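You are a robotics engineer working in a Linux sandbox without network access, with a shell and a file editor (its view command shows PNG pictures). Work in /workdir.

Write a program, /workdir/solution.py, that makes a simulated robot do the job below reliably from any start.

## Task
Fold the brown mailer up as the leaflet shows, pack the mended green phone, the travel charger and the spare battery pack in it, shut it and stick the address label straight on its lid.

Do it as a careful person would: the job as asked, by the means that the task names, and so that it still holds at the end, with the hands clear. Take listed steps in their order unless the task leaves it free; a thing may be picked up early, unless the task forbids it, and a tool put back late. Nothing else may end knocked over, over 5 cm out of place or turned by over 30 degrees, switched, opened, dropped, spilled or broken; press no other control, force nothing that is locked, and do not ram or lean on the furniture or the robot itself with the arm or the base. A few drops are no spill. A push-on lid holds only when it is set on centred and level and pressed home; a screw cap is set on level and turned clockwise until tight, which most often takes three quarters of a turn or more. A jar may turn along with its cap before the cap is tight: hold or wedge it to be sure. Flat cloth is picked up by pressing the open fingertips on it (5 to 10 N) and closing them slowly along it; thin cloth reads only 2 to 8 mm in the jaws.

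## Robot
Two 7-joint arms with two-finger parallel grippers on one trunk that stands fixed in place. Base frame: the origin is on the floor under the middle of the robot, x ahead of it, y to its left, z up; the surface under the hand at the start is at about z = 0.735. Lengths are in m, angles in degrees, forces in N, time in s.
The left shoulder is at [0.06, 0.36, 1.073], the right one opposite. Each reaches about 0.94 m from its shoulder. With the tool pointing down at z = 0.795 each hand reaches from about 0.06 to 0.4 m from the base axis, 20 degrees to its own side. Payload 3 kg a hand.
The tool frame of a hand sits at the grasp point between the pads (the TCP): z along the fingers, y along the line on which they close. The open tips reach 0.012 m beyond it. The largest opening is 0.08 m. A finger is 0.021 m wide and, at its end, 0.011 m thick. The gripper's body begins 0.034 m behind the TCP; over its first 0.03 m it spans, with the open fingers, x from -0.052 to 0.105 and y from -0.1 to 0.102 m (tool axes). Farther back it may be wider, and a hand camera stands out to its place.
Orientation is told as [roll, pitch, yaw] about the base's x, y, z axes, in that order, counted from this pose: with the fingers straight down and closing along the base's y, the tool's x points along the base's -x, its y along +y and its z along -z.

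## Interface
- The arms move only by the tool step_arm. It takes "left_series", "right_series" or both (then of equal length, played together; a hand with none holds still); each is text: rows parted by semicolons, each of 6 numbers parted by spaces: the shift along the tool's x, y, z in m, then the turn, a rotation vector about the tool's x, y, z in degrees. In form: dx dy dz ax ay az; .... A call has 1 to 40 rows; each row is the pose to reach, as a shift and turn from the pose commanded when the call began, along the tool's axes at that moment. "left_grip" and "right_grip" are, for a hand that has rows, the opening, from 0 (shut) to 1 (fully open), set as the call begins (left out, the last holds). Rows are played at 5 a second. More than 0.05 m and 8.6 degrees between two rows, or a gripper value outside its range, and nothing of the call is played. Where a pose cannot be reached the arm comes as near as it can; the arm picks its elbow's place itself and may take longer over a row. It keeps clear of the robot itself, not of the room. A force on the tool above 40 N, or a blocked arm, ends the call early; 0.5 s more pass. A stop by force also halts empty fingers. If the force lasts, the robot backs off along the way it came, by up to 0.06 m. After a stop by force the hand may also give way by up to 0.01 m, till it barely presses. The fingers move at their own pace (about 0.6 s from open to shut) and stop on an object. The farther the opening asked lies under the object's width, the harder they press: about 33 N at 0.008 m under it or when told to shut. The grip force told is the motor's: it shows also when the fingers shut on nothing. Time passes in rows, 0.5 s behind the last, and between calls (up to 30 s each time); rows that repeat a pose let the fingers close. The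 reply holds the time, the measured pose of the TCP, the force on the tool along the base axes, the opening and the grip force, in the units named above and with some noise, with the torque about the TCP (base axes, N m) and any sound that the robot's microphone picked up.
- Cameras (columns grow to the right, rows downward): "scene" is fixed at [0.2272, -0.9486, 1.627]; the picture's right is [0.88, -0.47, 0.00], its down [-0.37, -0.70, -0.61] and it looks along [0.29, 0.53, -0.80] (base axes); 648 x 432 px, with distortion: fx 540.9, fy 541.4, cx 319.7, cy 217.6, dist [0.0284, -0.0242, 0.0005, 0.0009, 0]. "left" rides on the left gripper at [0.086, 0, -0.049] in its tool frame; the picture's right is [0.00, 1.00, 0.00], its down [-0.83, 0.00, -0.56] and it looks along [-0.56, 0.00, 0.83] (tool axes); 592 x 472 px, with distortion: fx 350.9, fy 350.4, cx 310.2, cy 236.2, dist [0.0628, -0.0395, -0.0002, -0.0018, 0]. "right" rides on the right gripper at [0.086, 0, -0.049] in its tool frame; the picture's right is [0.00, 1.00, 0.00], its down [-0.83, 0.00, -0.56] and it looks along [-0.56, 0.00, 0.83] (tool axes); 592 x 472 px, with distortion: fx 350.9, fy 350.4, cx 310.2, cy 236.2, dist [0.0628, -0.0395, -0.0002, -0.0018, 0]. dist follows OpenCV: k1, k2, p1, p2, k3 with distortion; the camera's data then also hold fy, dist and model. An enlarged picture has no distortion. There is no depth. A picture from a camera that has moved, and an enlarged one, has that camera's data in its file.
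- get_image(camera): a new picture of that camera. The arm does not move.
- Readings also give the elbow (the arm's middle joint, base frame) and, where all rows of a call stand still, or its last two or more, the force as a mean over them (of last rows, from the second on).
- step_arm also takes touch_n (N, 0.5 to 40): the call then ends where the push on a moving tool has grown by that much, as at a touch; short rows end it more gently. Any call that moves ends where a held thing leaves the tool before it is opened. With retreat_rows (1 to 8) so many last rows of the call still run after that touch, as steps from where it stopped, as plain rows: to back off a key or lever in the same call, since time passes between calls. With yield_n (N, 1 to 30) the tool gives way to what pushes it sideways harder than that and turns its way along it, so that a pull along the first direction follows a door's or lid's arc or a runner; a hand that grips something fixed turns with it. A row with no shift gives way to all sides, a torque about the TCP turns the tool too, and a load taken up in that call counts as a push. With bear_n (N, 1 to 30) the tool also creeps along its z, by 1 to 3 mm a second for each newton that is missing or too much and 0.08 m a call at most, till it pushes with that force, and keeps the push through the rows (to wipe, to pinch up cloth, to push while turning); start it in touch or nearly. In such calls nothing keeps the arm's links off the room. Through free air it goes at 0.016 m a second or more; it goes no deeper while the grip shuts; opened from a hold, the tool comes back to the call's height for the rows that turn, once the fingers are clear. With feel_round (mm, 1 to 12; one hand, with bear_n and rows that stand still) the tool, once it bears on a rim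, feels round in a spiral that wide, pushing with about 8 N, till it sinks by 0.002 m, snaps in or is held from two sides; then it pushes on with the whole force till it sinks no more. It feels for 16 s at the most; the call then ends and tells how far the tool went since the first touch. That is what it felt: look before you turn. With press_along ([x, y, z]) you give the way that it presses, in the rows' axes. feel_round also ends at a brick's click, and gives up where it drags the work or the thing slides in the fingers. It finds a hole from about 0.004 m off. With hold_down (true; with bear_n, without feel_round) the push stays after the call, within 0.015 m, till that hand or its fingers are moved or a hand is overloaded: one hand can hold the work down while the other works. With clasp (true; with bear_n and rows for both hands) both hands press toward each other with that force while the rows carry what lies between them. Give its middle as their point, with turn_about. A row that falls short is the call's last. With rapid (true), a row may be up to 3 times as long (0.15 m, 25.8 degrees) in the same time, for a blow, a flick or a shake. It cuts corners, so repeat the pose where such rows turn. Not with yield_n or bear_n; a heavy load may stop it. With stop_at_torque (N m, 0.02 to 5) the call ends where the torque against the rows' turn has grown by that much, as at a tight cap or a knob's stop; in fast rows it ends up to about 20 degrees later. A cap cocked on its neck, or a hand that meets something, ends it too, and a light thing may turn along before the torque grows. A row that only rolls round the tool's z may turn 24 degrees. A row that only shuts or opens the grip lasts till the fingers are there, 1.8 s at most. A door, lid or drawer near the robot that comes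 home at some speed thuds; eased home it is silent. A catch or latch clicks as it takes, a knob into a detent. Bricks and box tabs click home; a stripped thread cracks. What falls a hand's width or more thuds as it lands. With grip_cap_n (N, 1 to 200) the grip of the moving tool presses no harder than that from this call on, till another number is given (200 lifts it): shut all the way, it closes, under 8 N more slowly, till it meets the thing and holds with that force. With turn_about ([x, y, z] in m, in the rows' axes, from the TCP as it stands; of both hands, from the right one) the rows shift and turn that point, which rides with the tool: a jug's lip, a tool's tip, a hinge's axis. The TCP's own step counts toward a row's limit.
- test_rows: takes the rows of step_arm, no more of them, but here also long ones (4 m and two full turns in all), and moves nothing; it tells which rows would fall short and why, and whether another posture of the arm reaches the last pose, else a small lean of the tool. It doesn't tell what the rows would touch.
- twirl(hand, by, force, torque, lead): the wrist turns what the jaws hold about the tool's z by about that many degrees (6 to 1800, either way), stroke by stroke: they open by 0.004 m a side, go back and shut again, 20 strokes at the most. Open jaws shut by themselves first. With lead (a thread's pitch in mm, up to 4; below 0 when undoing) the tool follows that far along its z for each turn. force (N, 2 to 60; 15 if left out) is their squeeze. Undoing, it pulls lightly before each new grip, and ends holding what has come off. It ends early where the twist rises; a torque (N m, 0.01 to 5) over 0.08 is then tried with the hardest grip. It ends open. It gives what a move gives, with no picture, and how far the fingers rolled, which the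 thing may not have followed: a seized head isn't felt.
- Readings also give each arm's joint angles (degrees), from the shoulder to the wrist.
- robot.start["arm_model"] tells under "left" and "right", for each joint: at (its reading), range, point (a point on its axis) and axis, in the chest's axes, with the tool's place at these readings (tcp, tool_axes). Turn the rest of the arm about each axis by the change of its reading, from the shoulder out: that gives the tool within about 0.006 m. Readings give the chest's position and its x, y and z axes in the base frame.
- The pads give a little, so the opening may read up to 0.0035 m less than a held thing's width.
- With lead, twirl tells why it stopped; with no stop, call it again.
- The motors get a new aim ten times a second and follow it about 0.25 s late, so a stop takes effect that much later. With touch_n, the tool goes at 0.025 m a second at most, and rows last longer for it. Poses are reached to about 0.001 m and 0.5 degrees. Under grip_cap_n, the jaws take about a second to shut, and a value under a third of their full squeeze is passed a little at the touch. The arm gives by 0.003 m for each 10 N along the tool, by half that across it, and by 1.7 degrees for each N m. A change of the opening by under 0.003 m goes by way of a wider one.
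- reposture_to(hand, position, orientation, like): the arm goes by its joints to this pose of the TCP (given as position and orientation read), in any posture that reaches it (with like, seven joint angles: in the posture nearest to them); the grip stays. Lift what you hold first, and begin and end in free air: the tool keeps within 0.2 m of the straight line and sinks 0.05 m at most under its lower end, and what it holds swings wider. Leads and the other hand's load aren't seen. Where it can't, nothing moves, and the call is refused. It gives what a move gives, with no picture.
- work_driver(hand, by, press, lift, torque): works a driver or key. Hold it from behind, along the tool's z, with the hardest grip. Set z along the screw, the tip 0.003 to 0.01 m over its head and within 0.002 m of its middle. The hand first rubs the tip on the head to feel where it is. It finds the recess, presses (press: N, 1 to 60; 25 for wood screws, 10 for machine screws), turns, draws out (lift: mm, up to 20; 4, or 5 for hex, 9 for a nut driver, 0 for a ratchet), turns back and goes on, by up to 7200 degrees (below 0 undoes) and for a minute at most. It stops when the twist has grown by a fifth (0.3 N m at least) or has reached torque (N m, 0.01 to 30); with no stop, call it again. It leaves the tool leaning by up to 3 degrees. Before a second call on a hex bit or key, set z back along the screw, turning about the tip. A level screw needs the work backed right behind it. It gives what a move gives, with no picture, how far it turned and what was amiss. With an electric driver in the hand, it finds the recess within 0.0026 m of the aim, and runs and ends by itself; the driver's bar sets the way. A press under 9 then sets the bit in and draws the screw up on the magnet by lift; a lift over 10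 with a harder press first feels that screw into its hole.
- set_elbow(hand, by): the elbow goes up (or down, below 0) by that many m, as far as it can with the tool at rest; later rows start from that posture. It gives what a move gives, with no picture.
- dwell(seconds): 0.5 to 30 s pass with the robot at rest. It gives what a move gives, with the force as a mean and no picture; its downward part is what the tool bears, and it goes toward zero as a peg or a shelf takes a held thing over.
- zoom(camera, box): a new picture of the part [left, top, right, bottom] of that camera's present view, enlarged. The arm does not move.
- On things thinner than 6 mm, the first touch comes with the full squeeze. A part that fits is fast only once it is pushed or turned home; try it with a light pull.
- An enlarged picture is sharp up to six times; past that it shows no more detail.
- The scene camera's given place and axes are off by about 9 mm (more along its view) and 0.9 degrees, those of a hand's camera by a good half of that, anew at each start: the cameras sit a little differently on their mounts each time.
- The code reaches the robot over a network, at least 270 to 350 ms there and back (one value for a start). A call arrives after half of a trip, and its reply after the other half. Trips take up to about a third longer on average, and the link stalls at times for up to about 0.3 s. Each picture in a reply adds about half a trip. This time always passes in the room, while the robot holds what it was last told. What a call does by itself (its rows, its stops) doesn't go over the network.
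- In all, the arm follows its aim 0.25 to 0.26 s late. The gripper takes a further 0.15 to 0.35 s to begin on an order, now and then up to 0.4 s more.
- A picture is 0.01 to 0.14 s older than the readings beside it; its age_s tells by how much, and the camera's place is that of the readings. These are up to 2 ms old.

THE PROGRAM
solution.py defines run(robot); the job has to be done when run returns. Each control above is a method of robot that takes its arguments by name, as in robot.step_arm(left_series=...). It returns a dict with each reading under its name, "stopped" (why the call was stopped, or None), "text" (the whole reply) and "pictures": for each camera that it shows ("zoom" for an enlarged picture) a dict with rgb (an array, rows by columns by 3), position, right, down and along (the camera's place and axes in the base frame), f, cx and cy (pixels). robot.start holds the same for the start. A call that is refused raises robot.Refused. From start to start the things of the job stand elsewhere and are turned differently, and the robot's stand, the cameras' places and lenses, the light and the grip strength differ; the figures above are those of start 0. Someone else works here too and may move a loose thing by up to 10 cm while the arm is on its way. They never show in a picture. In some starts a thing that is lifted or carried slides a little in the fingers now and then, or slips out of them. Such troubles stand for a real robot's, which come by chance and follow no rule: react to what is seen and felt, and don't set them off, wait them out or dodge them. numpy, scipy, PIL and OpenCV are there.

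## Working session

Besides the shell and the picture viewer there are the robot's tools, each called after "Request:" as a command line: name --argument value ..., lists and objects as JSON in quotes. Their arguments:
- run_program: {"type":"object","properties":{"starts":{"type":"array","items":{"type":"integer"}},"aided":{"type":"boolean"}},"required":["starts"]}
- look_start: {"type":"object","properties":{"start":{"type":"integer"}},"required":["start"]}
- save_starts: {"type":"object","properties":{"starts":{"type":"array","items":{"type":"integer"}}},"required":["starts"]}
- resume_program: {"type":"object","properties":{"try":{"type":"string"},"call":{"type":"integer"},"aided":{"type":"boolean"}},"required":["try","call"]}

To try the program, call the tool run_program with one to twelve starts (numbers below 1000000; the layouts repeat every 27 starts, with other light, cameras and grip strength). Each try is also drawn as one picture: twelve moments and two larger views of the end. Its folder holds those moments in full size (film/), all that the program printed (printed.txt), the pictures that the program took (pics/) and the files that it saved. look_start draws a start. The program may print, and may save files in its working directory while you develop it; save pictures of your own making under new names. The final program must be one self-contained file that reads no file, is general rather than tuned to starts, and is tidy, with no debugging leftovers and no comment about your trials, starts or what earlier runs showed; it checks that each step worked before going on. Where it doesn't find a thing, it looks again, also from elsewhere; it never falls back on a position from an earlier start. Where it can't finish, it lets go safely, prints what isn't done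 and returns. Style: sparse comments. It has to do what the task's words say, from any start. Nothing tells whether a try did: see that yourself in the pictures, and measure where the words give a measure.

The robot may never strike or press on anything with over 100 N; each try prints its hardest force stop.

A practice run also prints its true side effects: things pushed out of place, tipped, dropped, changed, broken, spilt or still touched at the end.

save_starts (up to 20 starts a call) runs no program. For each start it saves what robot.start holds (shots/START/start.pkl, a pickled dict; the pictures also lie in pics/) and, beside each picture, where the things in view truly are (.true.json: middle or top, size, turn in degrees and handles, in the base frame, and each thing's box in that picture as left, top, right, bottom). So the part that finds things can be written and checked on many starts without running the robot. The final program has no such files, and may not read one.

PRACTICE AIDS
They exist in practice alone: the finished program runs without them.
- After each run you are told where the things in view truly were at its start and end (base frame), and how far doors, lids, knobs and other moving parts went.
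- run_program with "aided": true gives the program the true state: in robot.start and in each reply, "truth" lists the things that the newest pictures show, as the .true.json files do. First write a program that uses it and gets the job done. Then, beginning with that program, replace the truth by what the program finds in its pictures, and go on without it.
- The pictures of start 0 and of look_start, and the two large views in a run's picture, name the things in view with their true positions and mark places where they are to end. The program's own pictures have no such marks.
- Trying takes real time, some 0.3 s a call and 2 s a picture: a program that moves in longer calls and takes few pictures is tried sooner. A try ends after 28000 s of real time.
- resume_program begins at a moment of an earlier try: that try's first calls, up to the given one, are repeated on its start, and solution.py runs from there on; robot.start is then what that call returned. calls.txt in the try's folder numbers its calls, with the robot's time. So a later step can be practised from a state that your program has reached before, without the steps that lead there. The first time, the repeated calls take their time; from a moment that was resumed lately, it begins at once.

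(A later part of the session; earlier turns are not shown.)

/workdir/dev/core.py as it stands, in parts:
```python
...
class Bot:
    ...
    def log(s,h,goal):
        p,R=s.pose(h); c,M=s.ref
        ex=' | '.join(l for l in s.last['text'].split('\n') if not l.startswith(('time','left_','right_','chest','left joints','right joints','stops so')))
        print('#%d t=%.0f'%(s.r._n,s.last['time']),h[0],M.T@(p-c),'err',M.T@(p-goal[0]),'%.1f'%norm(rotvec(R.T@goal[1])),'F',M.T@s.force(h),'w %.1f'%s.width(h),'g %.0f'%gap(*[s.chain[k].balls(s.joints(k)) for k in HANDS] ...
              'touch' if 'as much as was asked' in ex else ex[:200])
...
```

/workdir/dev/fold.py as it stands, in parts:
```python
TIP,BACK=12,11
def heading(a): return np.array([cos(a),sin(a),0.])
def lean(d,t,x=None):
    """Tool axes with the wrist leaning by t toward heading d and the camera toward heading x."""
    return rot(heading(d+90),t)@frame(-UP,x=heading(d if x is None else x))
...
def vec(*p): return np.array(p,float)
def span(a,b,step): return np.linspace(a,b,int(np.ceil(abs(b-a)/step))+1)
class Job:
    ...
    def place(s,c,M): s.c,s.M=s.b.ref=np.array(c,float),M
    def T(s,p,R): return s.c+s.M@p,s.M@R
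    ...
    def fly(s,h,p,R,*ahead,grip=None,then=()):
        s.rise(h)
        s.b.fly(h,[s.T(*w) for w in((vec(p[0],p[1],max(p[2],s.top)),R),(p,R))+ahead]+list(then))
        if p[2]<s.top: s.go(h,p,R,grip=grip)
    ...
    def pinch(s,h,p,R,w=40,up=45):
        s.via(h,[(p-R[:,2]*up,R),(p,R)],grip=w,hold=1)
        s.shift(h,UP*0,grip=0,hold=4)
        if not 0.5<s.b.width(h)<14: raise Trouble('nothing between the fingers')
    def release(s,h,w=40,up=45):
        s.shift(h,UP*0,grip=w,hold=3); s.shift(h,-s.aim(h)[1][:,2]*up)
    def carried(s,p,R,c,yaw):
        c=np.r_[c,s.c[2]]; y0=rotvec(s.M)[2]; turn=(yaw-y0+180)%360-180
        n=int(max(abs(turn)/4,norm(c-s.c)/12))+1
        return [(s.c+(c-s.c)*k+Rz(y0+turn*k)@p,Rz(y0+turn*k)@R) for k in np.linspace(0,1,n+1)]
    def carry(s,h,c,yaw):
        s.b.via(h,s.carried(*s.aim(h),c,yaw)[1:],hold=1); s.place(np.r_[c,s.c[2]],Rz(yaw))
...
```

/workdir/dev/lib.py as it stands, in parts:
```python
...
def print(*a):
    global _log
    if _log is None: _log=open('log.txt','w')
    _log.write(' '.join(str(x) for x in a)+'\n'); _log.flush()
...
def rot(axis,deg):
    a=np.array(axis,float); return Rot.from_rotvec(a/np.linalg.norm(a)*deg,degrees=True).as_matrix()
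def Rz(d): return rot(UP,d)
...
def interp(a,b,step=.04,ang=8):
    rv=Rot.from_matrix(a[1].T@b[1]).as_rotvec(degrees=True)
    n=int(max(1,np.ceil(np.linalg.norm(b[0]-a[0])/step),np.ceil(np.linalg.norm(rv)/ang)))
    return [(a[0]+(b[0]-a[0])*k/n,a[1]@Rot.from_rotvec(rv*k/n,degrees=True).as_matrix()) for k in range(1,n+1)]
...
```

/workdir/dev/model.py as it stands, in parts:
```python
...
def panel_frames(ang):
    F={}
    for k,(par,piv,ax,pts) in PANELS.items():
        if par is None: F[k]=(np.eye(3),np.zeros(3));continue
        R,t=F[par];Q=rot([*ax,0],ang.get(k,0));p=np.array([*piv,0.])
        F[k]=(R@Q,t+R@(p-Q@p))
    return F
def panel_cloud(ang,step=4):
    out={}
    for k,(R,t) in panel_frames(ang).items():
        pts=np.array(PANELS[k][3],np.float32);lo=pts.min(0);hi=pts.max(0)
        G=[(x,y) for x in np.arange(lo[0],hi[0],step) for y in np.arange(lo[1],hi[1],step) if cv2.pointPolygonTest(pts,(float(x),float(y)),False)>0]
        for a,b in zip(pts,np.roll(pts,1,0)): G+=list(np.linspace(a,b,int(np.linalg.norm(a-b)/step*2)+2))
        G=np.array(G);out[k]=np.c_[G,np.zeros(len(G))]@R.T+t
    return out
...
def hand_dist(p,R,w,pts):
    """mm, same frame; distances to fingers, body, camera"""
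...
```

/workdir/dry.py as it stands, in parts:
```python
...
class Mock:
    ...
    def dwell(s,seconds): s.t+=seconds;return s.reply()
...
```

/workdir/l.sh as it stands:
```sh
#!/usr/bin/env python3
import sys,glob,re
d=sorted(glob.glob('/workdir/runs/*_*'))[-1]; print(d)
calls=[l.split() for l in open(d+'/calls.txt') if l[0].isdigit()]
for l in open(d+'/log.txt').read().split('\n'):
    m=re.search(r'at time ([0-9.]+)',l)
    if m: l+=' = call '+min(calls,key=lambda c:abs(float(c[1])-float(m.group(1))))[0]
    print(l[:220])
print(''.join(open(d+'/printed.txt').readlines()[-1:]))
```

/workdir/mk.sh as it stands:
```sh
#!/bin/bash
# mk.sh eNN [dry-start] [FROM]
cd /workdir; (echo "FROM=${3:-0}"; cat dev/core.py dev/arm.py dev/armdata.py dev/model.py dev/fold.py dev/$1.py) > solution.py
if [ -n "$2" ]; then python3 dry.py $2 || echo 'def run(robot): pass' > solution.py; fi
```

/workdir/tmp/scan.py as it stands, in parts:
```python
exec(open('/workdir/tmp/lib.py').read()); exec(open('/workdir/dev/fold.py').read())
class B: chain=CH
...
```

```bash
cd /workdir; cat dev/arm.py dev/model.py; head -c 1500 dev/armdata.py; cat dry.py
```

```text
def skew(a): return np.array([[0,-a[2],a[1]],[a[2],0,-a[0]],[-a[1],a[0],0]])
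HAND_BALLS=np.array([(0,y,-52,19) for y in np.linspace(-84,84,9)]+[(0,y*.93,-78,26 if abs(y)>50 else 32) for y in np.linspace(-84,84,9)]
    +[(0,0,-115,46),(0,0,-140,46),(0,0,-170,46),(0,-62,-120,28),(0,62,-120,28),(92,0,-58,22),(68,0,-75,12),(48,0,-90,12),(-40,0,-52,22),(-40,0,-66,22)])
class Chain:
    def __init__(s,model,chest):
        s.at=np.array(model['at']);s.lim=np.array(model['range'])
        s.pt=(np.array(model['point'])+chest)*1000;s.ax=np.array([unit(a) for a in model['axis']])
        s.p=(np.array(model['tcp'])+chest)*1000;s.R=np.array(model['tool_axes']).T
        s.K=[skew(a) for a in s.ax];s.KK=[k@k for k in s.K]
    def fk(s,q):
        R=np.eye(3);t=np.zeros(3);P=np.empty((7,3));A=np.empty((7,3))
        for i,d in enumerate(np.radians(q-s.at)):
            P[i]=R@s.pt[i]+t;A[i]=R@s.ax[i]
            R=R@(np.eye(3)+np.sin(d)*s.K[i]+(1-np.cos(d))*s.KK[i]);t=P[i]-R@s.pt[i]
        return R@s.p+t,R@s.R,P,A
    def ik(s,p,R,q,n=40,out=None):
        q=np.array(q,float);lo=s.lim[:,0]+2;hi=s.lim[:,1]-2
        for i in range(n):
            pp,RR,P,A=s.fk(q)
            e=np.r_[p-pp,300*np.radians(rotvec(R@RR.T))]
            J=np.vstack([np.cross(A,pp-P).T,300*A.T])
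            if out is not None:
                side=unit(np.cross(UP,P[4]-P[0]))*np.sign(P[0,1])
                e=np.r_[e,.3*(sin(out)*norm(np.cross(unit(P[4]-P[0]),P[3]-P[0]))-side@(P[3]-P[0]))]
                J=np.vstack([J,.3*np.r_[np.cross(A[:3],P[3]-P[:3])@side,0,0,0,0]])
            if norm(e)<.2: break
            d=J.T@np.linalg.solve(J@J.T+100*np.eye(len(e)),e)
            stuck=((q<=lo)&(d<0))|((q>=hi)&(d>0))
            if stuck.any():
                J[:,stuck]=0;d=J.T@np.linalg.solve(J@J.T+100*np.eye(len(e)),e)
            d=np.degrees(d);d*=min(1,15/np.abs(d).max())
            q=np.clip(q+d,lo,hi)
        return q,norm(e[:6])
    def balls(s,q):
        p,R,P,A=s.fk(q)
        w=P[5];z=R[:,2];k=p-z*207
        ex=[(w,55),(k,50),(k-z*35,50),((w+k)/2,50)]
        up=-A[4] if A[4]@(w-P[3])>0 else A[4]
        side=-A[5]*np.sign(P[0,1])
        ex+=[(w+side*75,55),(w+side*82+up*70,42),(w+side*68+up*140,42),(w-side*15,52)]
        ex+=[(w+up*d,60) for d in(200,260,320)]+[(P[3]+A[3]*d,62) for d in(-60,0,60)]
        return np.vstack([np.c_[p+HAND_BALLS[:,:3]@R.T,HAND_BALLS[:,3]],[np.r_[a,r] for a,r in ex]])
def gap(a,b): return (np.linalg.norm(a[:,None,:3]-b[None,:,:3],axis=2)-a[:,None,3]-b[None,:,3]).min()
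def _panels():
    P={'B':(None,None,None,[(-93.2,-51.3),(93.2,-51.3),(93.2,51.3),(-93.2,51.3)])}
    P['FW']=('B',(0,-51.3),(-1,0),[(-89.8,-51.3),(-89.8,-111.7),(-10.5,-111.7),(-8,-104.5),(0,-101.2),(8,-104.5),(10.5,-111.7),(89.8,-111.7),(89.8,-51.3)])
    P['BW']=('B',(0,51.3),(1,0),[(89.8,51.3),(89.8,112.2),(-89.8,112.2),(-89.8,51.3)])
    P['L']=('BW',(0,112.2),(1,0),[(82.4,112.2),(82.4,212.2),(-82.4,212.2),(-82.4,112.2)])
    P['TF']=('L',(0,212.2),(1,0),[(77.2,212.2),(77.2,245),(75,254),(69,262),(62,265.6),(54,267),(-54,267),(-62,265.6),(-69,262),(-75,254),(-77.2,245),(-77.2,212.2)])
    for n,g in(('L',-1),('R',1)):
        m=lambda pts:[(g*x,y) for x,y in pts]
        ear=[(90,55),(133,55),(136.8,58.5),(136.8,94.7),(111.5,108.7),(90,109.8)]
        P[n+'FE']=('FW',(g*90,0),(0,-g),m([(x,-y) for x,y in ear]))
        P[n+'BE']=('BW',(g*90,0),(0,-g),m(ear))
        P[n+'OW']=('B',(g*93.2,0),(0,-g),m([(93.2,-51.3),(99,-52.8),(154.4,-52.8),(154.4,52.8),(99,52.8),(93.2,51.3)]))
        P[n+'WT']=(n+'OW',(g*154.4,0),(0,-g),m([(154.4,-48.7),(161.1,-48.7),(161.1,48.7),(154.4,48.7)]))
        P[n+'IW']=(n+'WT',(g*161.1,0),(0,-g),m([(161.1,-48.7),(219.4,-45.6),(219.4,45.6),(161.1,48.7)]))
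        P[n+'LW']=('L',(g*82,0),(0,-g),m([(82,115),(91,117),(103,123),(115,133.5),(125,145),(133.7,156.7),(133.7,186.7),(82,204.4)]))
    return P
PANELS=_panels()
def panel_frames(ang):
    F={}
    for k,(par,piv,ax,pts) in PANELS.items():
        if par is None: F[k]=(np.eye(3),np.zeros(3));continue
        R,t=F[par];Q=rot([*ax,0],ang.get(k,0));p=np.array([*piv,0.])
        F[k]=(R@Q,t+R@(p-Q@p))
    return F
def panel_cloud(ang,step=4):
    out={}
    for k,(R,t) in panel_frames(ang).items():
        pts=np.array(PANELS[k][3],np.float32);lo=pts.min(0);hi=pts.max(0)
        G=[(x,y) for x in np.arange(lo[0],hi[0],step) for y in np.arange(lo[1],hi[1],step) if cv2.pointPolygonTest(pts,(float(x),float(y)),False)>0]
        for a,b in zip(pts,np.roll(pts,1,0)): G+=list(np.linspace(a,b,int(np.linalg.norm(a-b)/step*2)+2))
        G=np.array(G);out[k]=np.c_[G,np.zeros(len(G))]@R.T+t
    return out
def box_dist(q,lo,hi):
    d=np.maximum(np.array(lo)-q,q-np.array(hi));return np.linalg.norm(np.maximum(d,0),axis=1)+np.minimum(d.max(1),0)
def hand_dist(p,R,w,pts):
    """mm, same frame; distances to fingers, body, camera"""
    q=(pts-p)@R;f=np.c_[q[:,0],np.abs(q[:,1])-w/2,q[:,2]]
    fin=np.minimum(box_dist(f,(-10.5,0,-8),(10.5,11.5,12)),box_dist(f-np.c_[0*f[:,0],np.clip((-8-f[:,2])*.55,0,15),0*f[:,0]],(-10.5,0,-34),(10.5,11.5,-8)))
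    body=np.minimum(box_dist(q,(-21,-102,-60),(21,102,-34)),box_dist(q,(-32,-102,-100),(32,102,-55)))
    body=np.minimum(body,box_dist(q,(-46,-90,-200),(46,46,-100)))
    body=np.minimum(body,box_dist(q,(-52,-18,-77),(-20,18,-40)))
    cam=np.minimum(box_dist((q-[93,0,-59])@rot([0,1,0],-34),(-13,-13,-13),(13,13,13)),box_dist((q-[55,0,-85])@rot([0,1,0],-34),(-40,-7,-5),(40,7,5)))
    return fin.min(),body.min(),cam.min()
ARM={'left': {'at': [30.74, 29.12, 3.68, 84.32, -1.95, 66.62, 34.76], 'range': [[-164.0, 164.0], [-99.0, 99.0], [-164.0, 164.0], [6.0, 174.0], [-164.0, 164.0], [-33.0, 179.0], [-209.0, 119.0]], 'point': [[0.06, 0.36, 0.0], [0.06, 0.36, 0.0], [0.1922, 0.2814, 0.2761], [0.2513, 0.2401, 0.236], [0.5694, 0.0229, 0.1593], [0.5694, 0.0229, 0.1593], [0.6418, -0.0272, 0.0523]], 'axis': [[0.0, 0.0, -1.0], [0.5112, 0.8595, 0.0], [-0.4183, 0.2488, -0.8736], [0.5583, 0.829, -0.0312], [-0.7543, 0.523, 0.3968], [0.5698, 0.8218, 0.0], [0.0, 0.0, 1.0]], 'slides': [False, False, False, False, False, False, False], 'tcp': [0.6418, -0.0272, -0.0477], 'tool_axes': [[-1.0, -0.0004, 0.0], [-0.0004, 1.0, 0.0], [0.0, 0.0, -1.0]]}, 'right': {'at': [-21.86, -17.66, 0.47, 140.5, 0.17, 57.16, -21.52], 'range': [[-164.0, 164.0], [-99.0, 99.0], [-164.0, 164.0], [6.0, 174.0], [-164.0, 164.0], [-33.0, 179.0], [-209.0, 119.0]], 'point': [[0.06, -0.36, 0.0], [0.06, -0.36, 0.0], [-0.029, -0.3243, 0.3011], [0.0442, -0.3529, 0.3261], [0.3861, -0.4873, 0.1872], [0.3861, -0.4873, 0.1872], [0.468, -0.5196, 0.0802]], 'axis': [[0.0, 0.0, 1.0], [0.3723, 0.9281, 0.0], [-0.2816, 0.113, 0.9529], [0.365, 0.931, -0.0025], [0.7818, -0.3079, -0.5423], [0.3665, 0.9304, 0.0], [0.0, 0.0, -1.0]], 'slides': [False, False, False, False, False, False, False], 'tcp': [0.468, -0.5196, -0.0198], 'tool_axes': [[-1.0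, -0.0003, 0.0], [-0.0003, 1.0, 0.0], [0.0, 0.0, -1.0]]}}
"""kinematic dry run of solution.py: python3 dry.py START"""
import sys,pickle,json,os,numpy as np
os.chdir('/workdir/tmp')
G={};exec(open('/workdir/solution.py').read(),G)
S=int(sys.argv[1]);st=pickle.load(open('/workdir/shots/%d/start.pkl'%S,'rb'))
t=json.load(open('/workdir/shots/%d/pics/000_scene.true.json'%S));st['truth']=t if isinstance(t,list) else t['things']
class Mock:
    class Refused(Exception): pass
    def __init__(s):
        s.start=st;s.F=[0,0,0];s._n=1;s.t=0;s.ch={h:G['Chain'](st['arm_model'][h],np.array(st['chest position'])) for h in G['HANDS']}
        s.q={h:np.array(st[h+'_joint angles']) for h in s.ch};s.w={h:.08 for h in s.ch}
        s.p={h:(np.array(st[h+'_position'])*1000,G['rpy2R'](st[h+'_orientation'])) for h in s.ch};s.ming=999
    def reply(s,text='',stopped=None):
        s._n+=1;r={'time':s.t,'text':text,'stopped':stopped}
        for h in s.ch: r.update({h+'_position':s.p[h][0]/1000,h+'_orientation':G['R2rpy'](s.p[h][1]),h+'_force':s.F,h+'_torque':[0,0,0],h+'_gripper_width':max(s.w[h],.002),h+'_gripper_force':0,h+'_joint angles':s.q[h]})
        return r
    def step_arm(s,**k):
        rows={h:[np.array(r.split(),float) for r in k[h+'_series'].split(';')] for h in s.ch if h+'_series' in k};p0=dict(s.p);txt='';stop=None
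        n=len(list(rows.values())[0]);assert n<=40
        if 'touch_n' in k: n=max(1,n*2//3);stop='touch';txt='as much as was asked'
        for h in rows:
            if h+'_grip' in k: s.w[h]=k[h+'_grip']*.08;assert 0<=s.w[h]<=.08
        bad=0;g=999
        for i in range(n):
            for h,v in rows.items():
                new=(p0[h][0]+p0[h][1]@v[i][:3]*1000,p0[h][1]@G['Rot'].from_rotvec(v[i][3:],degrees=True).as_matrix())
                d=G['rotvec'](s.p[h][1].T@new[1])
                assert G['norm'](new[0]-s.p[h][0])<=50.01 and G['norm'](d)<=(8.6 if G['norm'](d[:2])>.01 else 24),'row too long'
                s.p[h]=new;s.q[h],e=s.ch[h].ik(*new,s.q[h],n=12);bad=max(bad,e)
            for h in rows: s.check(h,*s.p[h])
            g=min(g,G['gap'](*[s.ch[h].balls(s.q[h]) for h in s.ch]))
        s.ming=min(s.ming,g)
        if bad>2 or g<45: print('!! call',s._n+1,list(rows),'ik %.0f gap %.0f'%(bad,g),[s.q[h] for h in rows])
        s.t+=n*.2+1;return s.reply(txt,stop)
    def reposture_to(s,hand,position,orientation,like=None):
        for w in G['interp'](s.p[hand],(np.array(position)*1000,G['rpy2R'](orientation)),30,20): s.check(hand,*w)
        s.q[hand]=np.array(like);s.p[hand]=(np.array(position)*1000,G['rpy2R'](orientation));s.t+=3;return s.reply()
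    worst={};cl={}
    def check(s,h,p,R):
        if not JOB or JOB[0].c is None or getattr(JOB[0],'carrying',0): return
        j=JOB[0];key=repr(sorted(j.A.items()))
        if key not in s.cl:
            def ok(k): return k is None or (j.A.get(k,0) is not None and ok(G['PANELS'][k][0]))
            s.cl[key]={k:v for k,v in G['panel_cloud']({k:v or 0 for k,v in j.A.items()},6).items() if ok(k)}
        p,R=j.M.T@(p-j.c),j.M.T@R
        if p[2]>330: return
        for k,v in s.cl[key].items():
            f,b,c=G['hand_dist'](p,R,s.w[h]*1000,v)
            if np.abs(v[:,2]).max()<1: f=9
            for nm,x,lim in(('finger',f,0),('body',b,7),('cam',c,7)):
                kk=(s._n+1,h,k,nm)
                if x<lim and x<s.worst.get(kk,(99,))[0]: s.worst[kk]=(x,p)
    def dwell(s,seconds): s.t+=seconds;return s.reply()
    def get_image(s,camera,box=None):
        r=s.reply();r['pictures']={camera:st['pictures'][camera]};T=[dict(x) for x in st['truth']]
        names={x['name'] for x in T}
        for k in('front wall','back wall','lid','tuck flap'):
            if 'brown mailer '+k not in names and len(sys.argv)>2: T.append({'name':'brown mailer '+k,'now':0})
        for x in T:
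            if 'now' in x and len(sys.argv)>2: x['now']=float(sys.argv[2])
        r['truth']=T;return r
    zoom=get_image
if 'Job' in G: G['Job'].F=lambda s,h:np.array([20.,20.,20.])*np.sign(s.at(h)+1e-3)
if 'Job' in G: G['Job'].rep=lambda s,*a,**k:None
JOB=[]
if 'Job' in G:
    _i=G['Job'].__init__
    def init(s,r): _i(s,r);JOB.append(s)
    G['Job'].__init__=init
    _c=G['Job'].carry
    def carry(s,*a,**k):
        s.carrying=1;r=_c(s,*a,**k);s.carrying=0;return r
    G['Job'].carry=carry
m=Mock();G['run'](m);[print('  near',*k,'%.0f'%v[0],v[1]) for k,v in m.worst.items()];print('dry ok gap %.0f'%m.ming,m._n,'calls',round(m.t),'s')
```

```bash
cd /workdir; cat dev/e22.py; ls runs | tail -5; ./l.sh | cut -c1-200 | tail -60; cat tmp/lib.py | head -30; nproc; free -g
```

```text
def run(robot):
    j=s=Job(robot); j.place(*blank_pose(robot.start['truth']))
    RH=lean(-140,30); h='right'; R=lean(0,0,0); U=Y; L=54.8
    s.fly('left',vec(-170,0,130),RH,(vec(-170,0,15),RH)); s.hold('left',(-170,0,0),RH,grip=60)
    s.fly(h,vec(-15,285,130),R,(vec(-15,285,10),R))
    for x,push,dz in((15,10,0),(15,6,0),(-30,10,0),(-30,6,.5),(15,10,.5),(0,4,.5),(0,8,1.),(0,8,-.5)):
        H=vec(x,212.2,0); P=lambda u,z:H+(u+BACK)*U+(z+TIP)*UP
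        s.via(h,[(P(L+5,15),R),(P(L+4,3),R)],grip=0,hold=1); s.b.sync(h)
        s.touch(h,-UP*12); z0=s.at(h)[2]
        s.shift(h,UP*(1+s.F(h)[2]/3),hold=2)
        s.touch(h,-U*14,2.5,1)
        s.shift(h,UP*(z0+dz-s.at(h)[2]),hold=2)
        for i in range(4):
            d=push-s.F(h)@U
            if d<.15*push: break
            s.shift(h,-U*min(d/2.6,4),step=1,hold=2)
        p0=s.aim(h)[0]; a0=s.at(h); f0=s.F(h)
        arc=lambda a:U*(L*cos(a)-L)+UP*L*sin(a)
        out=[]
        for A in((.7,1.8),(3.6,5.4),(7.5,10,12)):
            s.via(h,[(p0+arc(a),R) for a in A],hold=2); out.append((s.at(h)-a0,s.F(h)))
        print('>> trial',x,push,dz,a0,f0,'|',*['%s %s;'%o for o in out])
        s.rep('',(0,200,0),half=50)
        s.via(h,[(p0+arc(6)+U*3,R),(p0+arc(3)+U*10,R)])
057_start7
058_start7
059_start7
060_start7
061_start7
/workdir/runs/061_start7
>> resumed BW=79 LBE=-5 RBE=-5 TF=25 ([0.548, -0.237, 0.739], 161.0, 0)
>> STEP 2 at time 167.6 = call 79
>>  BW=79 LBE=-5 RBE=-5 TF=25 ([0.548, -0.237, 0.739], 161.0, 0)
#5 t=170 r [-13.8 145.8 290.9] err [1.  1.1 0.9] 0.1 F [0.2 0.4 0.6] w 0.2 g 306 
#6 t=174 r [-35.5 -64.7 290.2] err [-0.5  0.2  0.2] 0.1 F [-0.1 -0.6  0.2] w 0.2 g 143 
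   q 19 [ -50.9   37.8   83.1  110.1  -43.8   77.4 -113.4] [ -51.    39.    83.7  109.9  -44.6   78.2 -112.9]
#7 t=176 r [-34.4 -64.6  97.4] err [0.6 0.4 0.4] 0.2 F [-0.7  0.7  0.8] w 40.2 g 114 
#8 t=178 r [-34.7 -58.1  47.6] err [ 0.3 -0.1  0.1] 0.1 F [ 0.3 -0.2 -0.8] w 40.2 g 130 
#9 t=180 r [-34.6 -58.1  47.5] err [ 0.4 -0.1 -0. ] 0.2 F [ 0.2 -0.1  0.5] w 2.9 g 129 
#10 t=184 r [-72.9  89.4  47.7] err [0.3 0.1 0.2] 0.2 F [-0.2  1.   0.5] w 2.9 g 247 
#11 t=187 r [-34.9 -57.7  47.7] err [0.1 0.3 0.2] 0.2 F [0.  0.3 0. ] w 39.4 g 247 
#12 t=188 r [-35.4 -63.7  91.7] err [-0.4  0.5 -0.4] 0.3 F [ 0.3  0.  -0.3] w 39.4 g 242 
#13 t=189 r [-36.  -94.4 133.1] err [-1.  -0.2  1. ] 0.1 F [-0.5 -0.3  0.6] w 39.4 g 247 
>> turned BW=73 FW=82 LBE=-5 LFE=-8 RFE=-8 TF=25 ([0.53, -0.311, 0.738], 90.0, 0)
#15 t=191 l [362.9 129.2 289.9] err [ 0.3 -0.  -0.1] 0.4 F [-0.5  0.4  0. ] w 59.6 g 249 
#16 t=194 l [168.2  -0.1 289.8] err [ 0.2 -0.1 -0.2] 0.0 F [0.4 0.1 0.6] w 59.6 g 58 
   q 9 [ 43.9  18.1   0.2 107.2  35.2  38.2 109.3] [ 44.6  18.1  -0.6 107.2  35.7  38.4 109. ]
#17 t=195 l [168.4   2.  119.6] err [ 0.4  2.  -0.4] 0.1 F [0.5 0.5 0.8] w 59.6 g 109 
#18 t=197 l [169.9   0.1  21.2] err [ 1.9  0.1 -2.7] 0.3 F [-0.4 -0.2  2. ] w 59.6 g 123 
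#19 t=199 l [169.6   0.1  20.3] err [ 1.6  0.1 12.4] 0.5 F [ 0.2 -0.2 -0.7] w 59.6 g 123 touch
#20 t=201 l [168.   -0.6  16.5] err [ 0.  -0.6 -3.8] 0.7 F [ 0.9  3.2 17.1] w 59.8 g 123 
#21 t=203 l [168.   -0.6  16.4] err [-0.4 -2.  -0.1] 0.7 F [ 0.8  4.4 30.2] w 59.8 g 123 
>> STEP 3 at time 202.7 = call 99
>>  BW=73 FW=82 LFE=-8 RBE=-5 RFE=-8 ([0.53, -0.311, 0.739], 90.0, 0)
#23 t=206 r [-39.3 -94.3 290.5] err [-5.   0.3  0.5] 0.2 F [-0.3  0.2 -0.4] w 39.4 g 208 
#24 t=210 r [-220.2   50.3  289.5] err [-0.2  0.3 -0.5] 0.2 F [0.2 1.  0.1] w 39.4 g 379 
   q 19 [-112.3   39.8   80.1  121.8   15.3   82.3   60.2] [-111.2   36.7   78.3  121.6   17.8   83.    57.9]
#25 t=212 r [-220.3   53.1   90.1] err [-0.3  3.1  0.1] 0.1 F [ 0.3 -0.3 -0.3] w 39.4 g 316 
#26 t=217 r [-125.9   19.6   42.6] err [-18.4   0.4   4.9] 1.3 F [-30.2  12.5  17.3] w 0.1 g 210 
>> back ear 90 LBE=40 LOW=-16 LWT=11 RBE=-5 RFE=-8 RIW=1 ROW=4 RWT=-1 ([0.533, -0.31, 0.745], 91.0, 4)
#28 t=219 r [-164.2   44.8   37.9] err [ 1.4  0.7 -0.4] 0.2 F [ 0.2  0.1 -0.1] w 0.1 g 250 
#29 t=221 r [-228.2    1.4   99.7] err [ 1.8  1.4 -0.3] 0.1 F [-0.9  0.1 -0.3] w 0.1 g 322 
#30 t=223 r [-231.5   -0.3  289.7] err [-1.5 -0.3 -0.3] 0.4 F [ 0.4 -0.  -0.4] w 0.1 g 396 
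#31 t=230 r [-199.9  -20.   289.9] err [ 0.1 -0.  -0.1] 0.3 F [-0.6  0.4 -0.5] w 0.1 g 296 
   q 14 [ -72.6   40.6   71.2   96.2  -26.7  105.5 -157.4] [ -72.9   41.1   71.8   96.2  -27.3  105.5 -157.1]
#32 t=232 r [-200.6  -21.4  118.1] err [-0.6 -1.4 -1.9] 0.1 F [0.  1.2 0.9] w 0.1 g 219 
#33 t=233 r [-129.4   38.4   52.8] err [-0.7  0.8  1.8] 0.2 F [-2.1 -1.1  1.5] w 0.1 g 134 
>> back ear rest LBE=52 LIW=1 LWT=1 RBE=-5 RFE=-8 RIW=1 RWT=-1 ([0.533, -0.31, 0.739], 91.0, 0)
#35 t=239 r [-66.3  27.2  37.7] err [ 0.1 -0.5  0. ] 0.2 F [0. 0. 0.] w 0.1 g 58 
>> back ear bent BW=70 LBE=157 LFE=-8 RBE=-5 RFE=-8 RIW=1 RWT=-1 ([0.533, -0.31, 0.739], 91.0, 0)
#37 t=242 r [-107.3    9.1   97.1] err [0.3 1.5 0.7] 0.2 F [ 0.8  0.5 -0.7] w 0.1 g 104 
>> back ear rest LBE=84 LFE=-8 LWT=1 RBE=-5 RFE=-8 RIW=1 RWT=-1 ([0.533, -0.31, 0.739], 91.0, 0)
#39 t=245 r [-116.7  -87.7   63.7] err [-50.  -54.2  29.7] 1.3 F [ 0.9 -1.8  3.9] w 0.3 g 131 stopped in row 8 (right hand): the force on the tool passed its limit at 46 N (the readings are from after

<run_path>.Trouble: stopped in row 8 (right hand): the force on the tool passed its limit at 46 N (the readings are from after the stop); the commanded pose is now the measured one

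import pickle,sys
exec(open('/workdir/dev/core.py').read().replace("def print(*a):","def _p(*a):"))
for f in('arm','armdata','model'): exec(open('/workdir/dev/%s.py'%f).read())
CH={h:Chain(ARM[h],np.array([0,0,1.073])) for h in HANDS}
2
               total        used        free      shared  buff/cache   available
Mem:               3           0           3           0           0           3
Swap:              0           0           0
```

View /workdir/tmp/leaf1.png

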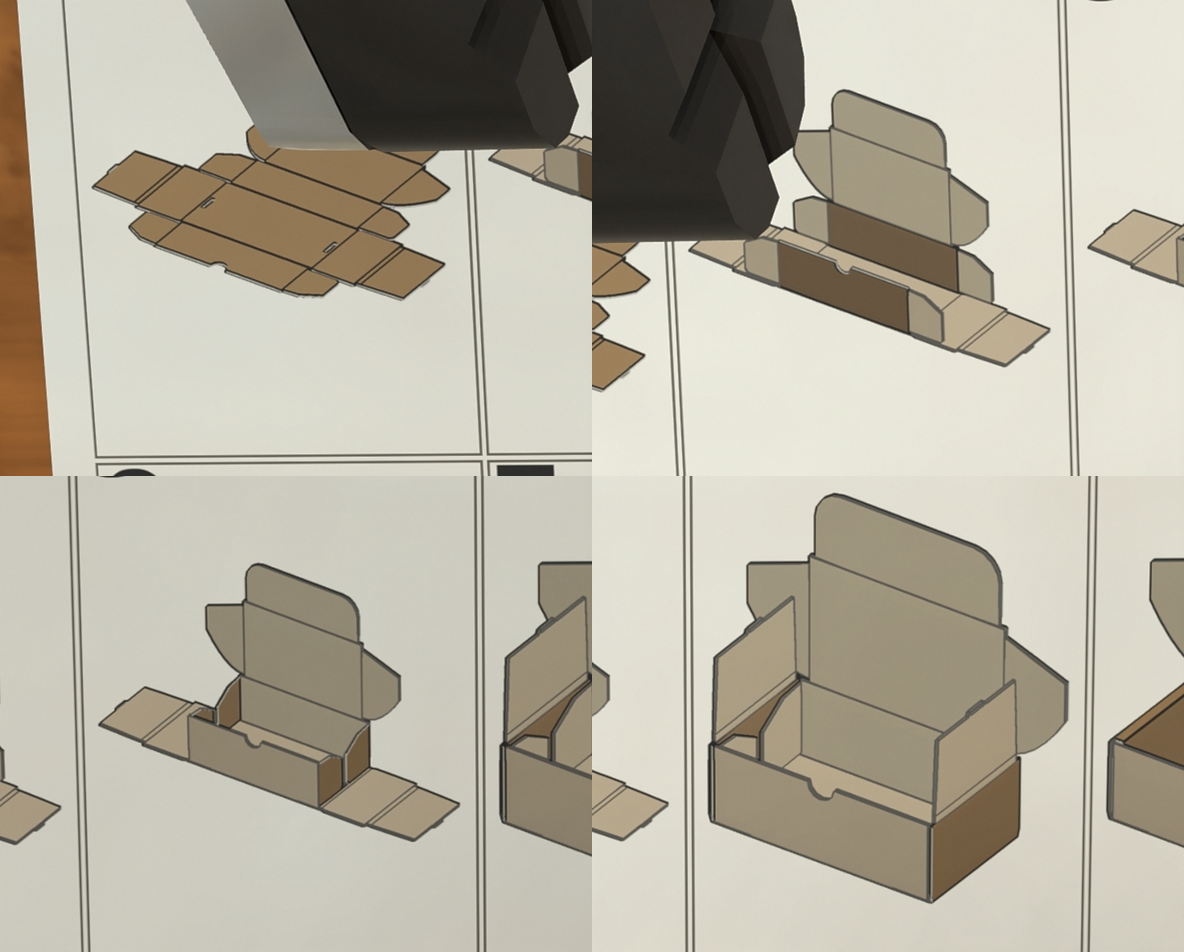

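View /workdir/start0/pics/000_scene.png

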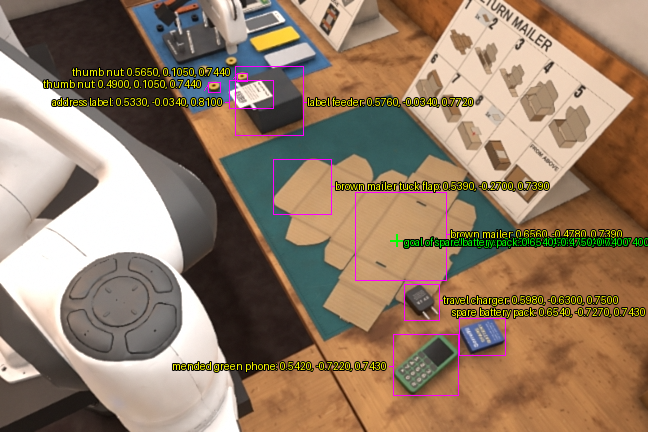

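```bash
cd /workdir; cat > tmp/ear2.py <<'EOF'
exec(open('/workdir/tmp/lib.py').read())
exec(open('/workdir/dev/fold.py').read())
def earpt(k,g,W,e,r,z):
    n=('LR'[g>0])+('BE' if k>0 else 'FE'); R,t=panel_frames({'BW':W,'FW':W,n:e})[n]
    return R@vec(g*(90+r),k*(51.3+z),-1.5)+t,-R[:,2]
def back(e,g,W,w,t0,t1,z0,z1,r0,r1):
    a=np.interp(e,[0,95],[0,90]); R=lean(90-90*g-g*a,np.interp(e,[20,90],[t0,t1]))
    P,n=earpt(1,g,W,e,np.interp(e,[0,60,100,150],[r0,r0,r1,r1+9]),np.interp(e,[20,90],[z0,z1]))
    q=R.T@n; sg=np.sign((R.T@heading(90-90*g-g*a+90*g))[1])
    return P-R@vec(-9*np.tanh(4*q[0]),sg*w/2,TIP-2),R
g=1
for par in [(50,30,25,24,24,34,30),(50,35,25,24,26,34,30),(60,33,22,22,26,34,30),(60,36,28,26,30,34,30),(44,33,20,24,24,36,30)]:
  for Wt in (74,80,86):
    res={}
    for e in span(-22,152,8):
        p,R=back(e,g,80,*par)
        C=panel_cloud({'BW':Wt,'FW':83,'TF':25,'RBE':max(e,-5),'LBE':-5,'RFE':-8,'LFE':-8},4)
        for k,v in C.items():
            f,b,c=hand_dist(p,R,par[0],v)
            if k=='RBE': f=99
            for nm,x in(('f',f),('b',b),('c',c)):
                if x<res.get((k,nm),(9,))[0]: res[k,nm]=(x,e)
    print(par,Wt,' '.join('%s.%s=%.0f@%.0f'%(*k,*v) for k,v in res.items()))
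EOF
python3 tmp/ear2.py; python3 - <<'EOF'
import glob,cv2,numpy as np
fs=sorted(glob.glob('/workdir/runs/061_start7/film/*'));print(len(fs))
ims=[cv2.resize(cv2.imread(f),(480,320)) for f in fs[6:12]]
cv2.imwrite('/workdir/tmp/m.png',np.vstack([np.hstack(ims[:3]),np.hstack(ims[3:])]))
EOF
```

```text
(50, 30, 25, 24, 24, 34, 30) 74 RLW.b=-10@-22 RFE.b=-3@33 FW.b=-3@49
(50, 30, 25, 24, 24, 34, 30) 80 RLW.b=-8@-22 RFE.b=-3@33 FW.b=-3@49
(50, 30, 25, 24, 24, 34, 30) 86 RLW.b=-8@-22 RFE.b=-3@33 FW.b=-3@49 L.b=4@152
(50, 35, 25, 24, 26, 34, 30) 74 RLW.b=-3@-22 RFE.b=-4@33 FW.b=-4@49
(50, 35, 25, 24, 26, 34, 30) 80 RLW.b=-1@-22 RFE.b=-4@33 FW.b=-4@49
(50, 35, 25, 24, 26, 34, 30) 86 RLW.b=-5@-22 RFE.b=-4@33 FW.b=-4@49 L.b=3@152
(60, 33, 22, 22, 26, 34, 30) 74 RLW.b=-4@-22 RFE.b=-4@33 FW.b=-4@49 RFE.f=5@41 FW.f=4@41 FW.c=7@152
(60, 33, 22, 22, 26, 34, 30) 80 RLW.b=-3@-22 RFE.b=-4@33 FW.b=-4@49 RFE.f=5@41 FW.f=4@41 FW.c=7@152
(60, 33, 22, 22, 26, 34, 30) 86 RLW.b=-2@-22 RFE.b=-4@33 FW.b=-4@49 RFE.f=5@41 FW.f=4@41 L.b=1@152 FW.c=7@152
(60, 36, 28, 26, 30, 34, 30) 74 RLW.b=-3@-22 RFE.b=-3@33 FW.b=-3@49 RFE.f=4@41 FW.f=4@41
(60, 36, 28, 26, 30, 34, 30) 80 RLW.b=-1@-22 RFE.b=-3@33 FW.b=-3@49 RFE.f=4@41 FW.f=4@41
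(60, 36, 28, 26, 30, 34, 30) 86 RLW.b=-0@-22 RFE.b=-3@33 FW.b=-3@49 RFE.f=4@41 FW.f=4@41 L.b=6@152
(44, 33, 20, 24, 24, 36, 30) 74 RLW.b=-4@-22 RFE.b=-3@33 FW.b=-3@49 FW.c=6@152
(44, 33, 20, 24, 24, 36, 30) 80 RLW.b=-3@-22 RFE.b=-3@33 FW.b=-3@49 FW.c=6@152 L.b=7@152
(44, 33, 20, 24, 24, 36, 30) 86 RLW.b=-8@-22 RFE.b=-3@33 FW.b=-3@49 L.b=-1@152 FW.c=6@152
12
```

View /workdir/tmp/m.png

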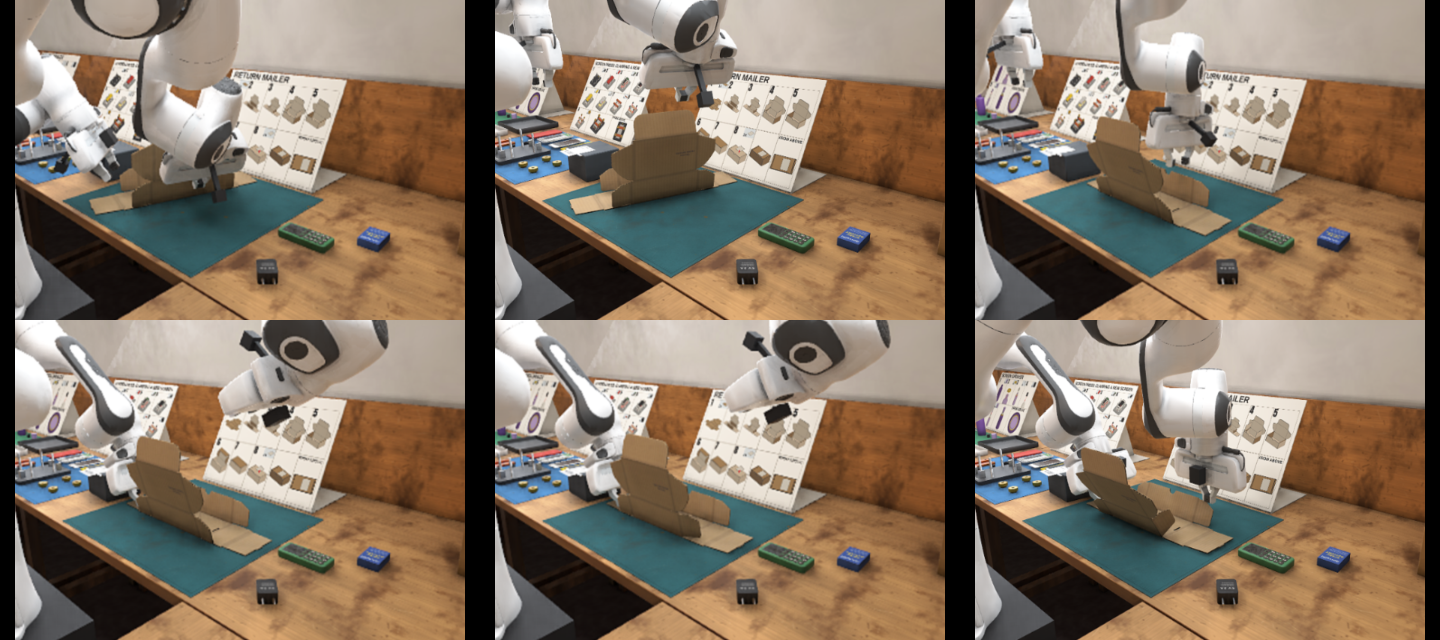

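```bash
cd /workdir; cat > tmp/ear3.py <<'EOF'
exec(open('/workdir/tmp/lib.py').read())
exec(open('/workdir/dev/fold.py').read())
from scipy.optimize import minimize
def earpt(k,g,W,e,r,z):
    n=('LR'[g>0])+('BE' if k>0 else 'FE'); R,t=panel_frames({'BW':W,'FW':W,n:e})[n]
    return R@vec(g*(90+r),k*(51.3+z),-1.5)+t,-R[:,2]
KE=[-20,15,50,90,145]
def back(e,K,w):
    a,t1,t2,r,z=[np.interp(e,KE,v) for v in K]
    R=Rz(-a)@rot(X,-t2)@lean(0,t1)
    P,n=earpt(1,1,80,e,r,z)
    q=R.T@n; sg=np.sign((R.T@heading(90-a))[1])
    return P-R@vec(-9*np.tanh(4*q[0]),sg*w/2,TIP-2),R
E=span(-20,145,11)
CL={(W,e):panel_cloud({'BW':W,'FW':83,'TF':25,'RBE':max(e,-5),'LBE':-5,'RFE':-8,'LFE':-8},6) for W in(73,86) for e in E}
tab=np.array([(x,y,0) for x in range(60,300,12) for y in range(-150,200,12)],float)
CC={}
for e in E:
    a=np.vstack([v for W in(73,86) for k,v in CL[W,e].items() if k not in('RBE',) and np.abs(v[:,2]).max()>1]); a=a[(a[:,0]>-80)]
    CC[e]=(np.vstack([a,tab]),np.vstack([CL[W,e]['RBE'] for W in(73,86)]))
def clear(K,w):
    o=[]
    for e in E:
        p,R=back(e,K,w); f,b,c=hand_dist(p,R,w,CC[e][0]); f2,b2,c2=hand_dist(p,R,w,CC[e][1])
        o.append((f+3,min(b,b2+3),c))
    return np.array(o)
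K0=np.array([[0,10,45,85,90],[35,35,32,25,25],[15,15,15,5,0],[35,35,33,30,38],[26,26,28,28,26]],float)
lo=np.array([[-30,-30,0,50,60],[0]*5,[-30]*5,[28,28,28,26,36],[14]*5]);hi=np.array([[30,50,80,110,120],[50]*5,[30]*5,[38,38,38,34,40],[32,32,34,32,27]])
rng=np.random.default_rng(0)
for w in(40,60):
    def cost(K):
        c=clear(K,w); return np.log(np.exp(-c/2.5).sum())*2.5+.002*(np.diff(K[:3],axis=1)[1:]**2).sum()
    K=K0.copy();best=cost(K)
    for it in range(900):
        N=np.clip(K+rng.normal(size=K.shape)*(rng.random(K.shape)<.2)*np.array([5,3,3,1.5,1.5])[:,None],lo,hi);c=cost(N)
        if c<best: K,best=N,c
    print(w,best);print(K.round());print(clear(K.round(),w).T.round())
EOF
time python3 tmp/ear3.py
cat > dev/e23.py <<'EOF'
def run(robot):
    j=s=Job(robot); j.place(vec(540,-280,738.5),Rz(0)); j.rep('resumed',(0,0,20),half=130,fit=True); j.top=290
    rep=lambda t:j.rep(t,(0,20,30),half=70)
    h='right'; R=lean(-90,8,180); p=vec(-35,-51.3,0)+R[:,2]*-48
    robot.dwell(seconds=20); rep('dwell')
    s.fly(h,p-R[:,2]*50,R,then=s.carried(p,R,(530,-310),90)[::6],grip=40); rep('flown')
    s.pinch(h,p,R,up=40); rep('pinched')
    for c,y in(((548,-250),160),((545,-260),145),((540,-280),120),((530,-310),90)):
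        s.carry(h,c,y); rep('carried')
    s.release(h); rep('released')
EOF
./mk.sh e23
```

```text
40 14.517536498547125
[[19. 18. 17. 89. 85.]
 [37. 35. 33. 34. 34.]
 [19.  8.  6.  5.  5.]
 [35. 37. 36. 29. 40.]
 [28. 23. 34. 25. 25.]]
[[ 17.  23.  21.  19.  21.  23.  27.  26.  21.  24.  19.  23.  22.  21.  20.  19.]
 [ -9. -13. -11.  -2.   6.  12.   8.  10.   4.   7.  15.  17.  13.  13.  13.  15.]
 [ 17.  16.  16.  13.  15.  18.  23.  24.  16.   9.  14.  17.  15.  14.  14.  14.]]
60 -1.6539446728922895
[[-4. 11. 40. 77. 77.]
 [35. 34. 31. 30. 30.]
 [-3.  4. 11.  9.  9.]
 [38. 38. 38. 34. 36.]
 [19. 24. 31. 32. 25.]]
[[11. 14. 17. 18. 22. 21. 20. 21. 24. 28. 27. 28. 26. 23. 21. 17.]
 [ 5.  8. 12. 13. 13. 13. 15. 16. 16. 19. 19. 21. 19. 18. 17. 13.]
 [ 5.  8. 10. 13. 18. 23. 29. 25. 16. 15. 18. 22. 24. 22. 19. 15.]]
real	5m25.685s
user	4m57.190s
sys	0m22.301s
```

Request:
resume_program --try "059_start7" --call 79 --aided true

```text
start 7: the program ran to its end; ended at 217 s after 22 calls; force stops 0; side effects: none; picture: runs/062_start7/film.png
truly, at the start (base frame, m): brown mailer middle [0.547, -0.282, 0.738], turned 132.0 degrees; mended green phone middle [0.558, -0.632, 0.743], turned 1.0 degrees; brown mailer inside top [0.544, -0.285, 0.74], turned 132.0 degrees; travel charger middle [0.399, -0.657, 0.745], turned 134.0 degrees; spare battery pack middle [0.644, -0.739, 0.743], turned 92.0 degrees; address label middle [0.466, 0.021, 0.81], turned -95.0 degrees; brown mailer right front ear middle [0.533, -0.145, 0.738], turned to -0.0 degrees (shut 90.0, open 0.0); label feeder middle [0.509, 0.017, 0.772], turned -95.0 degrees; brown mailer front wall middle [0.608, -0.228, 0.738], turned to 0.0 degrees (shut 90.0, open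 0.0); brown mailer left lid wing middle [0.495, -0.468, 0.738], turned to 0.0 degrees (shut 90.0, open 0.0); brown mailer right outer wall middle [0.465, -0.189, 0.738], turned to -0.0 degrees (shut 90.0, open 0.0); brown mailer tuck flap middle [0.368, -0.441, 0.738], turned to -0.0 degrees (shut 90.0, open 0.0); brown mailer right wall top middle [0.442, -0.164, 0.738], turned to -0.0 degrees (shut 90.0, open 0.0); brown mailer lid middle [0.425, -0.39, 0.738], turned to -0.0 degrees (shut 90.0, open 0.0); brown mailer right inner wall middle [0.421, -0.139, 0.738], turned to -0.0 degrees (shut 90.0, open 0.0); brown mailer left back ear middle [0.561, -0.42, 0.738], turned to 0.0 degrees (shut 90.0, open 0.0)
truly, at the end (base frame, m): brown mailer middle [0.529, -0.312, 0.738], turned 90.0 degrees; mended green phone middle [0.558, -0.632, 0.743], turned 1.0 degrees; brown mailer inside top [0.525, -0.312, 0.74], turned 90.0 degrees; travel charger middle [0.399, -0.657, 0.745], turned 134.0 degrees; spare battery pack middle [0.644, -0.739, 0.743], turned 92.0 degrees; address label middle [0.466, 0.021, 0.81], turned -95.0 degrees; brown mailer front wall middle [0.585, -0.312, 0.768], turned to 82.2 degrees (shut 90.0, open 0.0); brown mailer left front ear middle [0.588, -0.425, 0.767], turned to -8.3 degrees (shut 90.0, open 0.0); brown mailer back wall middle [0.47, -0.312, 0.768], turned to 75.2 degrees (shut 90.0, open 0.0); brown mailer left outer wall middle [0.529, -0.436, 0.739], turned to 0.5 degrees (shut 90.0, open 0.0); brown mailer lid middle [0.45, -0.312, 0.846], turned to 0.8 degrees (shut 90.0, open 0.0); brown mailer right front ear middle [0.588, -0.2, 0.767], turned to -8.3 degrees (shut 90.0, open 0.0); brown mailer left lid wing middle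 [0.45, -0.417, 0.846], turned to 0.5 degrees (shut 90.0, open 0.0); brown mailer left back ear middle [0.468, -0.425, 0.766], turned to -5.2 degrees (shut 90.0, open 0.0); brown mailer left wall top middle [0.529, -0.47, 0.739], turned to 0.0 degrees (shut 90.0, open 0.0); brown mailer tuck flap middle [0.443, -0.312, 0.921], turned to 24.7 degrees (shut 90.0, open 0.0)
truly, parts that move: brown mailer right front ear turns from 90 (shut) to 0 (open) degrees: -0 at the start, -8.3 to -0 on the way, -8.3 at the end; brown mailer front wall turns from 90 (shut) to 0 (open) degrees: 0 at the start, 0 to 82.6 on the way, 82.2 at the end; brown mailer left lid wing turns from 90 (shut) to 0 (open) degrees: 0 at the start, 0 to 0.5 on the way, 0.5 at the end; brown mailer right outer wall turns from 90 (shut) to 0 (open) degrees: -0 at the start, -0 to 0.1 on the way, 0.1 at the end; brown mailer tuck flap turns from 90 (shut) to 0 (open) degrees: -0 at the start, -0 to 24.7 on the way, 24.7 at the end; brown mailer right wall top turns from 90 (shut) to 0 (open) degrees: -0 at the start, -0 to -0 on the way, -0 at the end; brown mailer lid turns from 90 (shut) to 0 (open) degrees: -0 at the start, -0 to 0.8 on the way, 0.8 at the end; brown mailer right inner wall turns from 90 (shut) to 0 (open) degrees: -0 at the start, -0 to -0 on the way, -0 at the end
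```

```bash
cd /workdir; ./l.sh | cut -c1-180
```

```text
/workdir/runs/062_start7
>> resumed BW=79 LBE=-5 RBE=-5 TF=25 ([0.548, -0.237, 0.739], 161.0, 0)
>> dwell BW=79 LBE=-5 RBE=-5 TF=25 ([0.548, -0.237, 0.739], 161.0, 0)
#6 t=191 r [-13.7 144.6 291.3] err [ 1.1 -0.1  1.3] 0.0 F [-0.2 -0.7  0.1] w 0.2 g 305 
#7 t=195 r [-35.  -64.9 290.2] err [-0.   0.1  0.2] 0.1 F [-0.1 -0.3  0.2] w 0.2 g 142 
   q 19 [ -50.9   37.8   83.1  110.1  -43.8   77.4 -113.4] [ -51.1   38.7   83.7  110.1  -44.6   77.9 -112.8]
#8 t=197 r [-34.  -64.3  97.5] err [1.  0.6 0.5] 0.1 F [0.8 0.9 0.8] w 39.8 g 115 
>> flown BW=79 FW=83 LBE=-5 LFE=-8 RFE=-8 TF=25 ([0.548, -0.237, 0.739], 161.0, 0)
#10 t=199 r [-33.9 -58.   47.6] err [1.1 0.  0.1] 0.1 F [-0.2  0.2  0.9] w 39.8 g 129 
#11 t=201 r [-34.1 -57.9  47.7] err [0.9 0.1 0.2] 0.1 F [ 0.1 -0.1 -0.1] w 2.3 g 129 
>> pinched BW=78 FW=82 LBE=-5 LFE=-8 RFE=-8 ([0.548, -0.237, 0.739], 161.0, 0)
#13 t=203 r [-39.4 -44.9  47.8] err [ 1.1 -0.   0.3] 0.2 F [ 0.2 -0.6  4.7] w 2.3 g 140 
>> carried BW=77 FW=82 LBE=-5 LFE=-8 RFE=-8 ([0.549, -0.25, 0.739], 160.0, 0)
#15 t=206 r [-49.2 -36.7  47.7] err [ 0.2 -0.2  0.2] 0.3 F [-0.4 -1.6  3.3] w 2.3 g 161 
>> carried BW=76 FW=82 LBE=-5 LFE=-8 RFE=-8 ([0.546, -0.261, 0.739], 145.0, 0)
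#17 t=209 r [-64.1 -18.3  48. ] err [-0.5  0.2  0.5] 0.3 F [ 1.5 -1.1  2.7] w 2.3 g 201 
>> carried BW=76 FW=82 LBE=-5 LFE=-8 RFE=-8 ([0.541, -0.282, 0.739], 120.0, 0)
#19 t=212 r [-81.2  -8.3  47.8] err [-0.9  0.8  0.3] 0.3 F [ 0.1 -1.3  1.5] w 2.3 g 248 
>> carried BW=75 FW=82 LBE=-5 LFE=-8 RFE=-8 ([0.529, -0.312, 0.739], 90.0, 0)
#21 t=215 r [-36.2 -57.7  47.7] err [-1.2  0.3  0.2] 0.2 F [-0.  -0.2  0.2] w 39.6 g 249 
#22 t=216 r [-37.2 -64.8  92.7] err [-2.2 -0.6  0.6] 0.2 F [ 0.6  0.5 -0.5] w 39.6 g 243 
>> released BW=75 FW=82 LBE=-5 LFE=-8 RFE=-8 TF=25 ([0.529, -0.312, 0.738], 90.0, 0)
```

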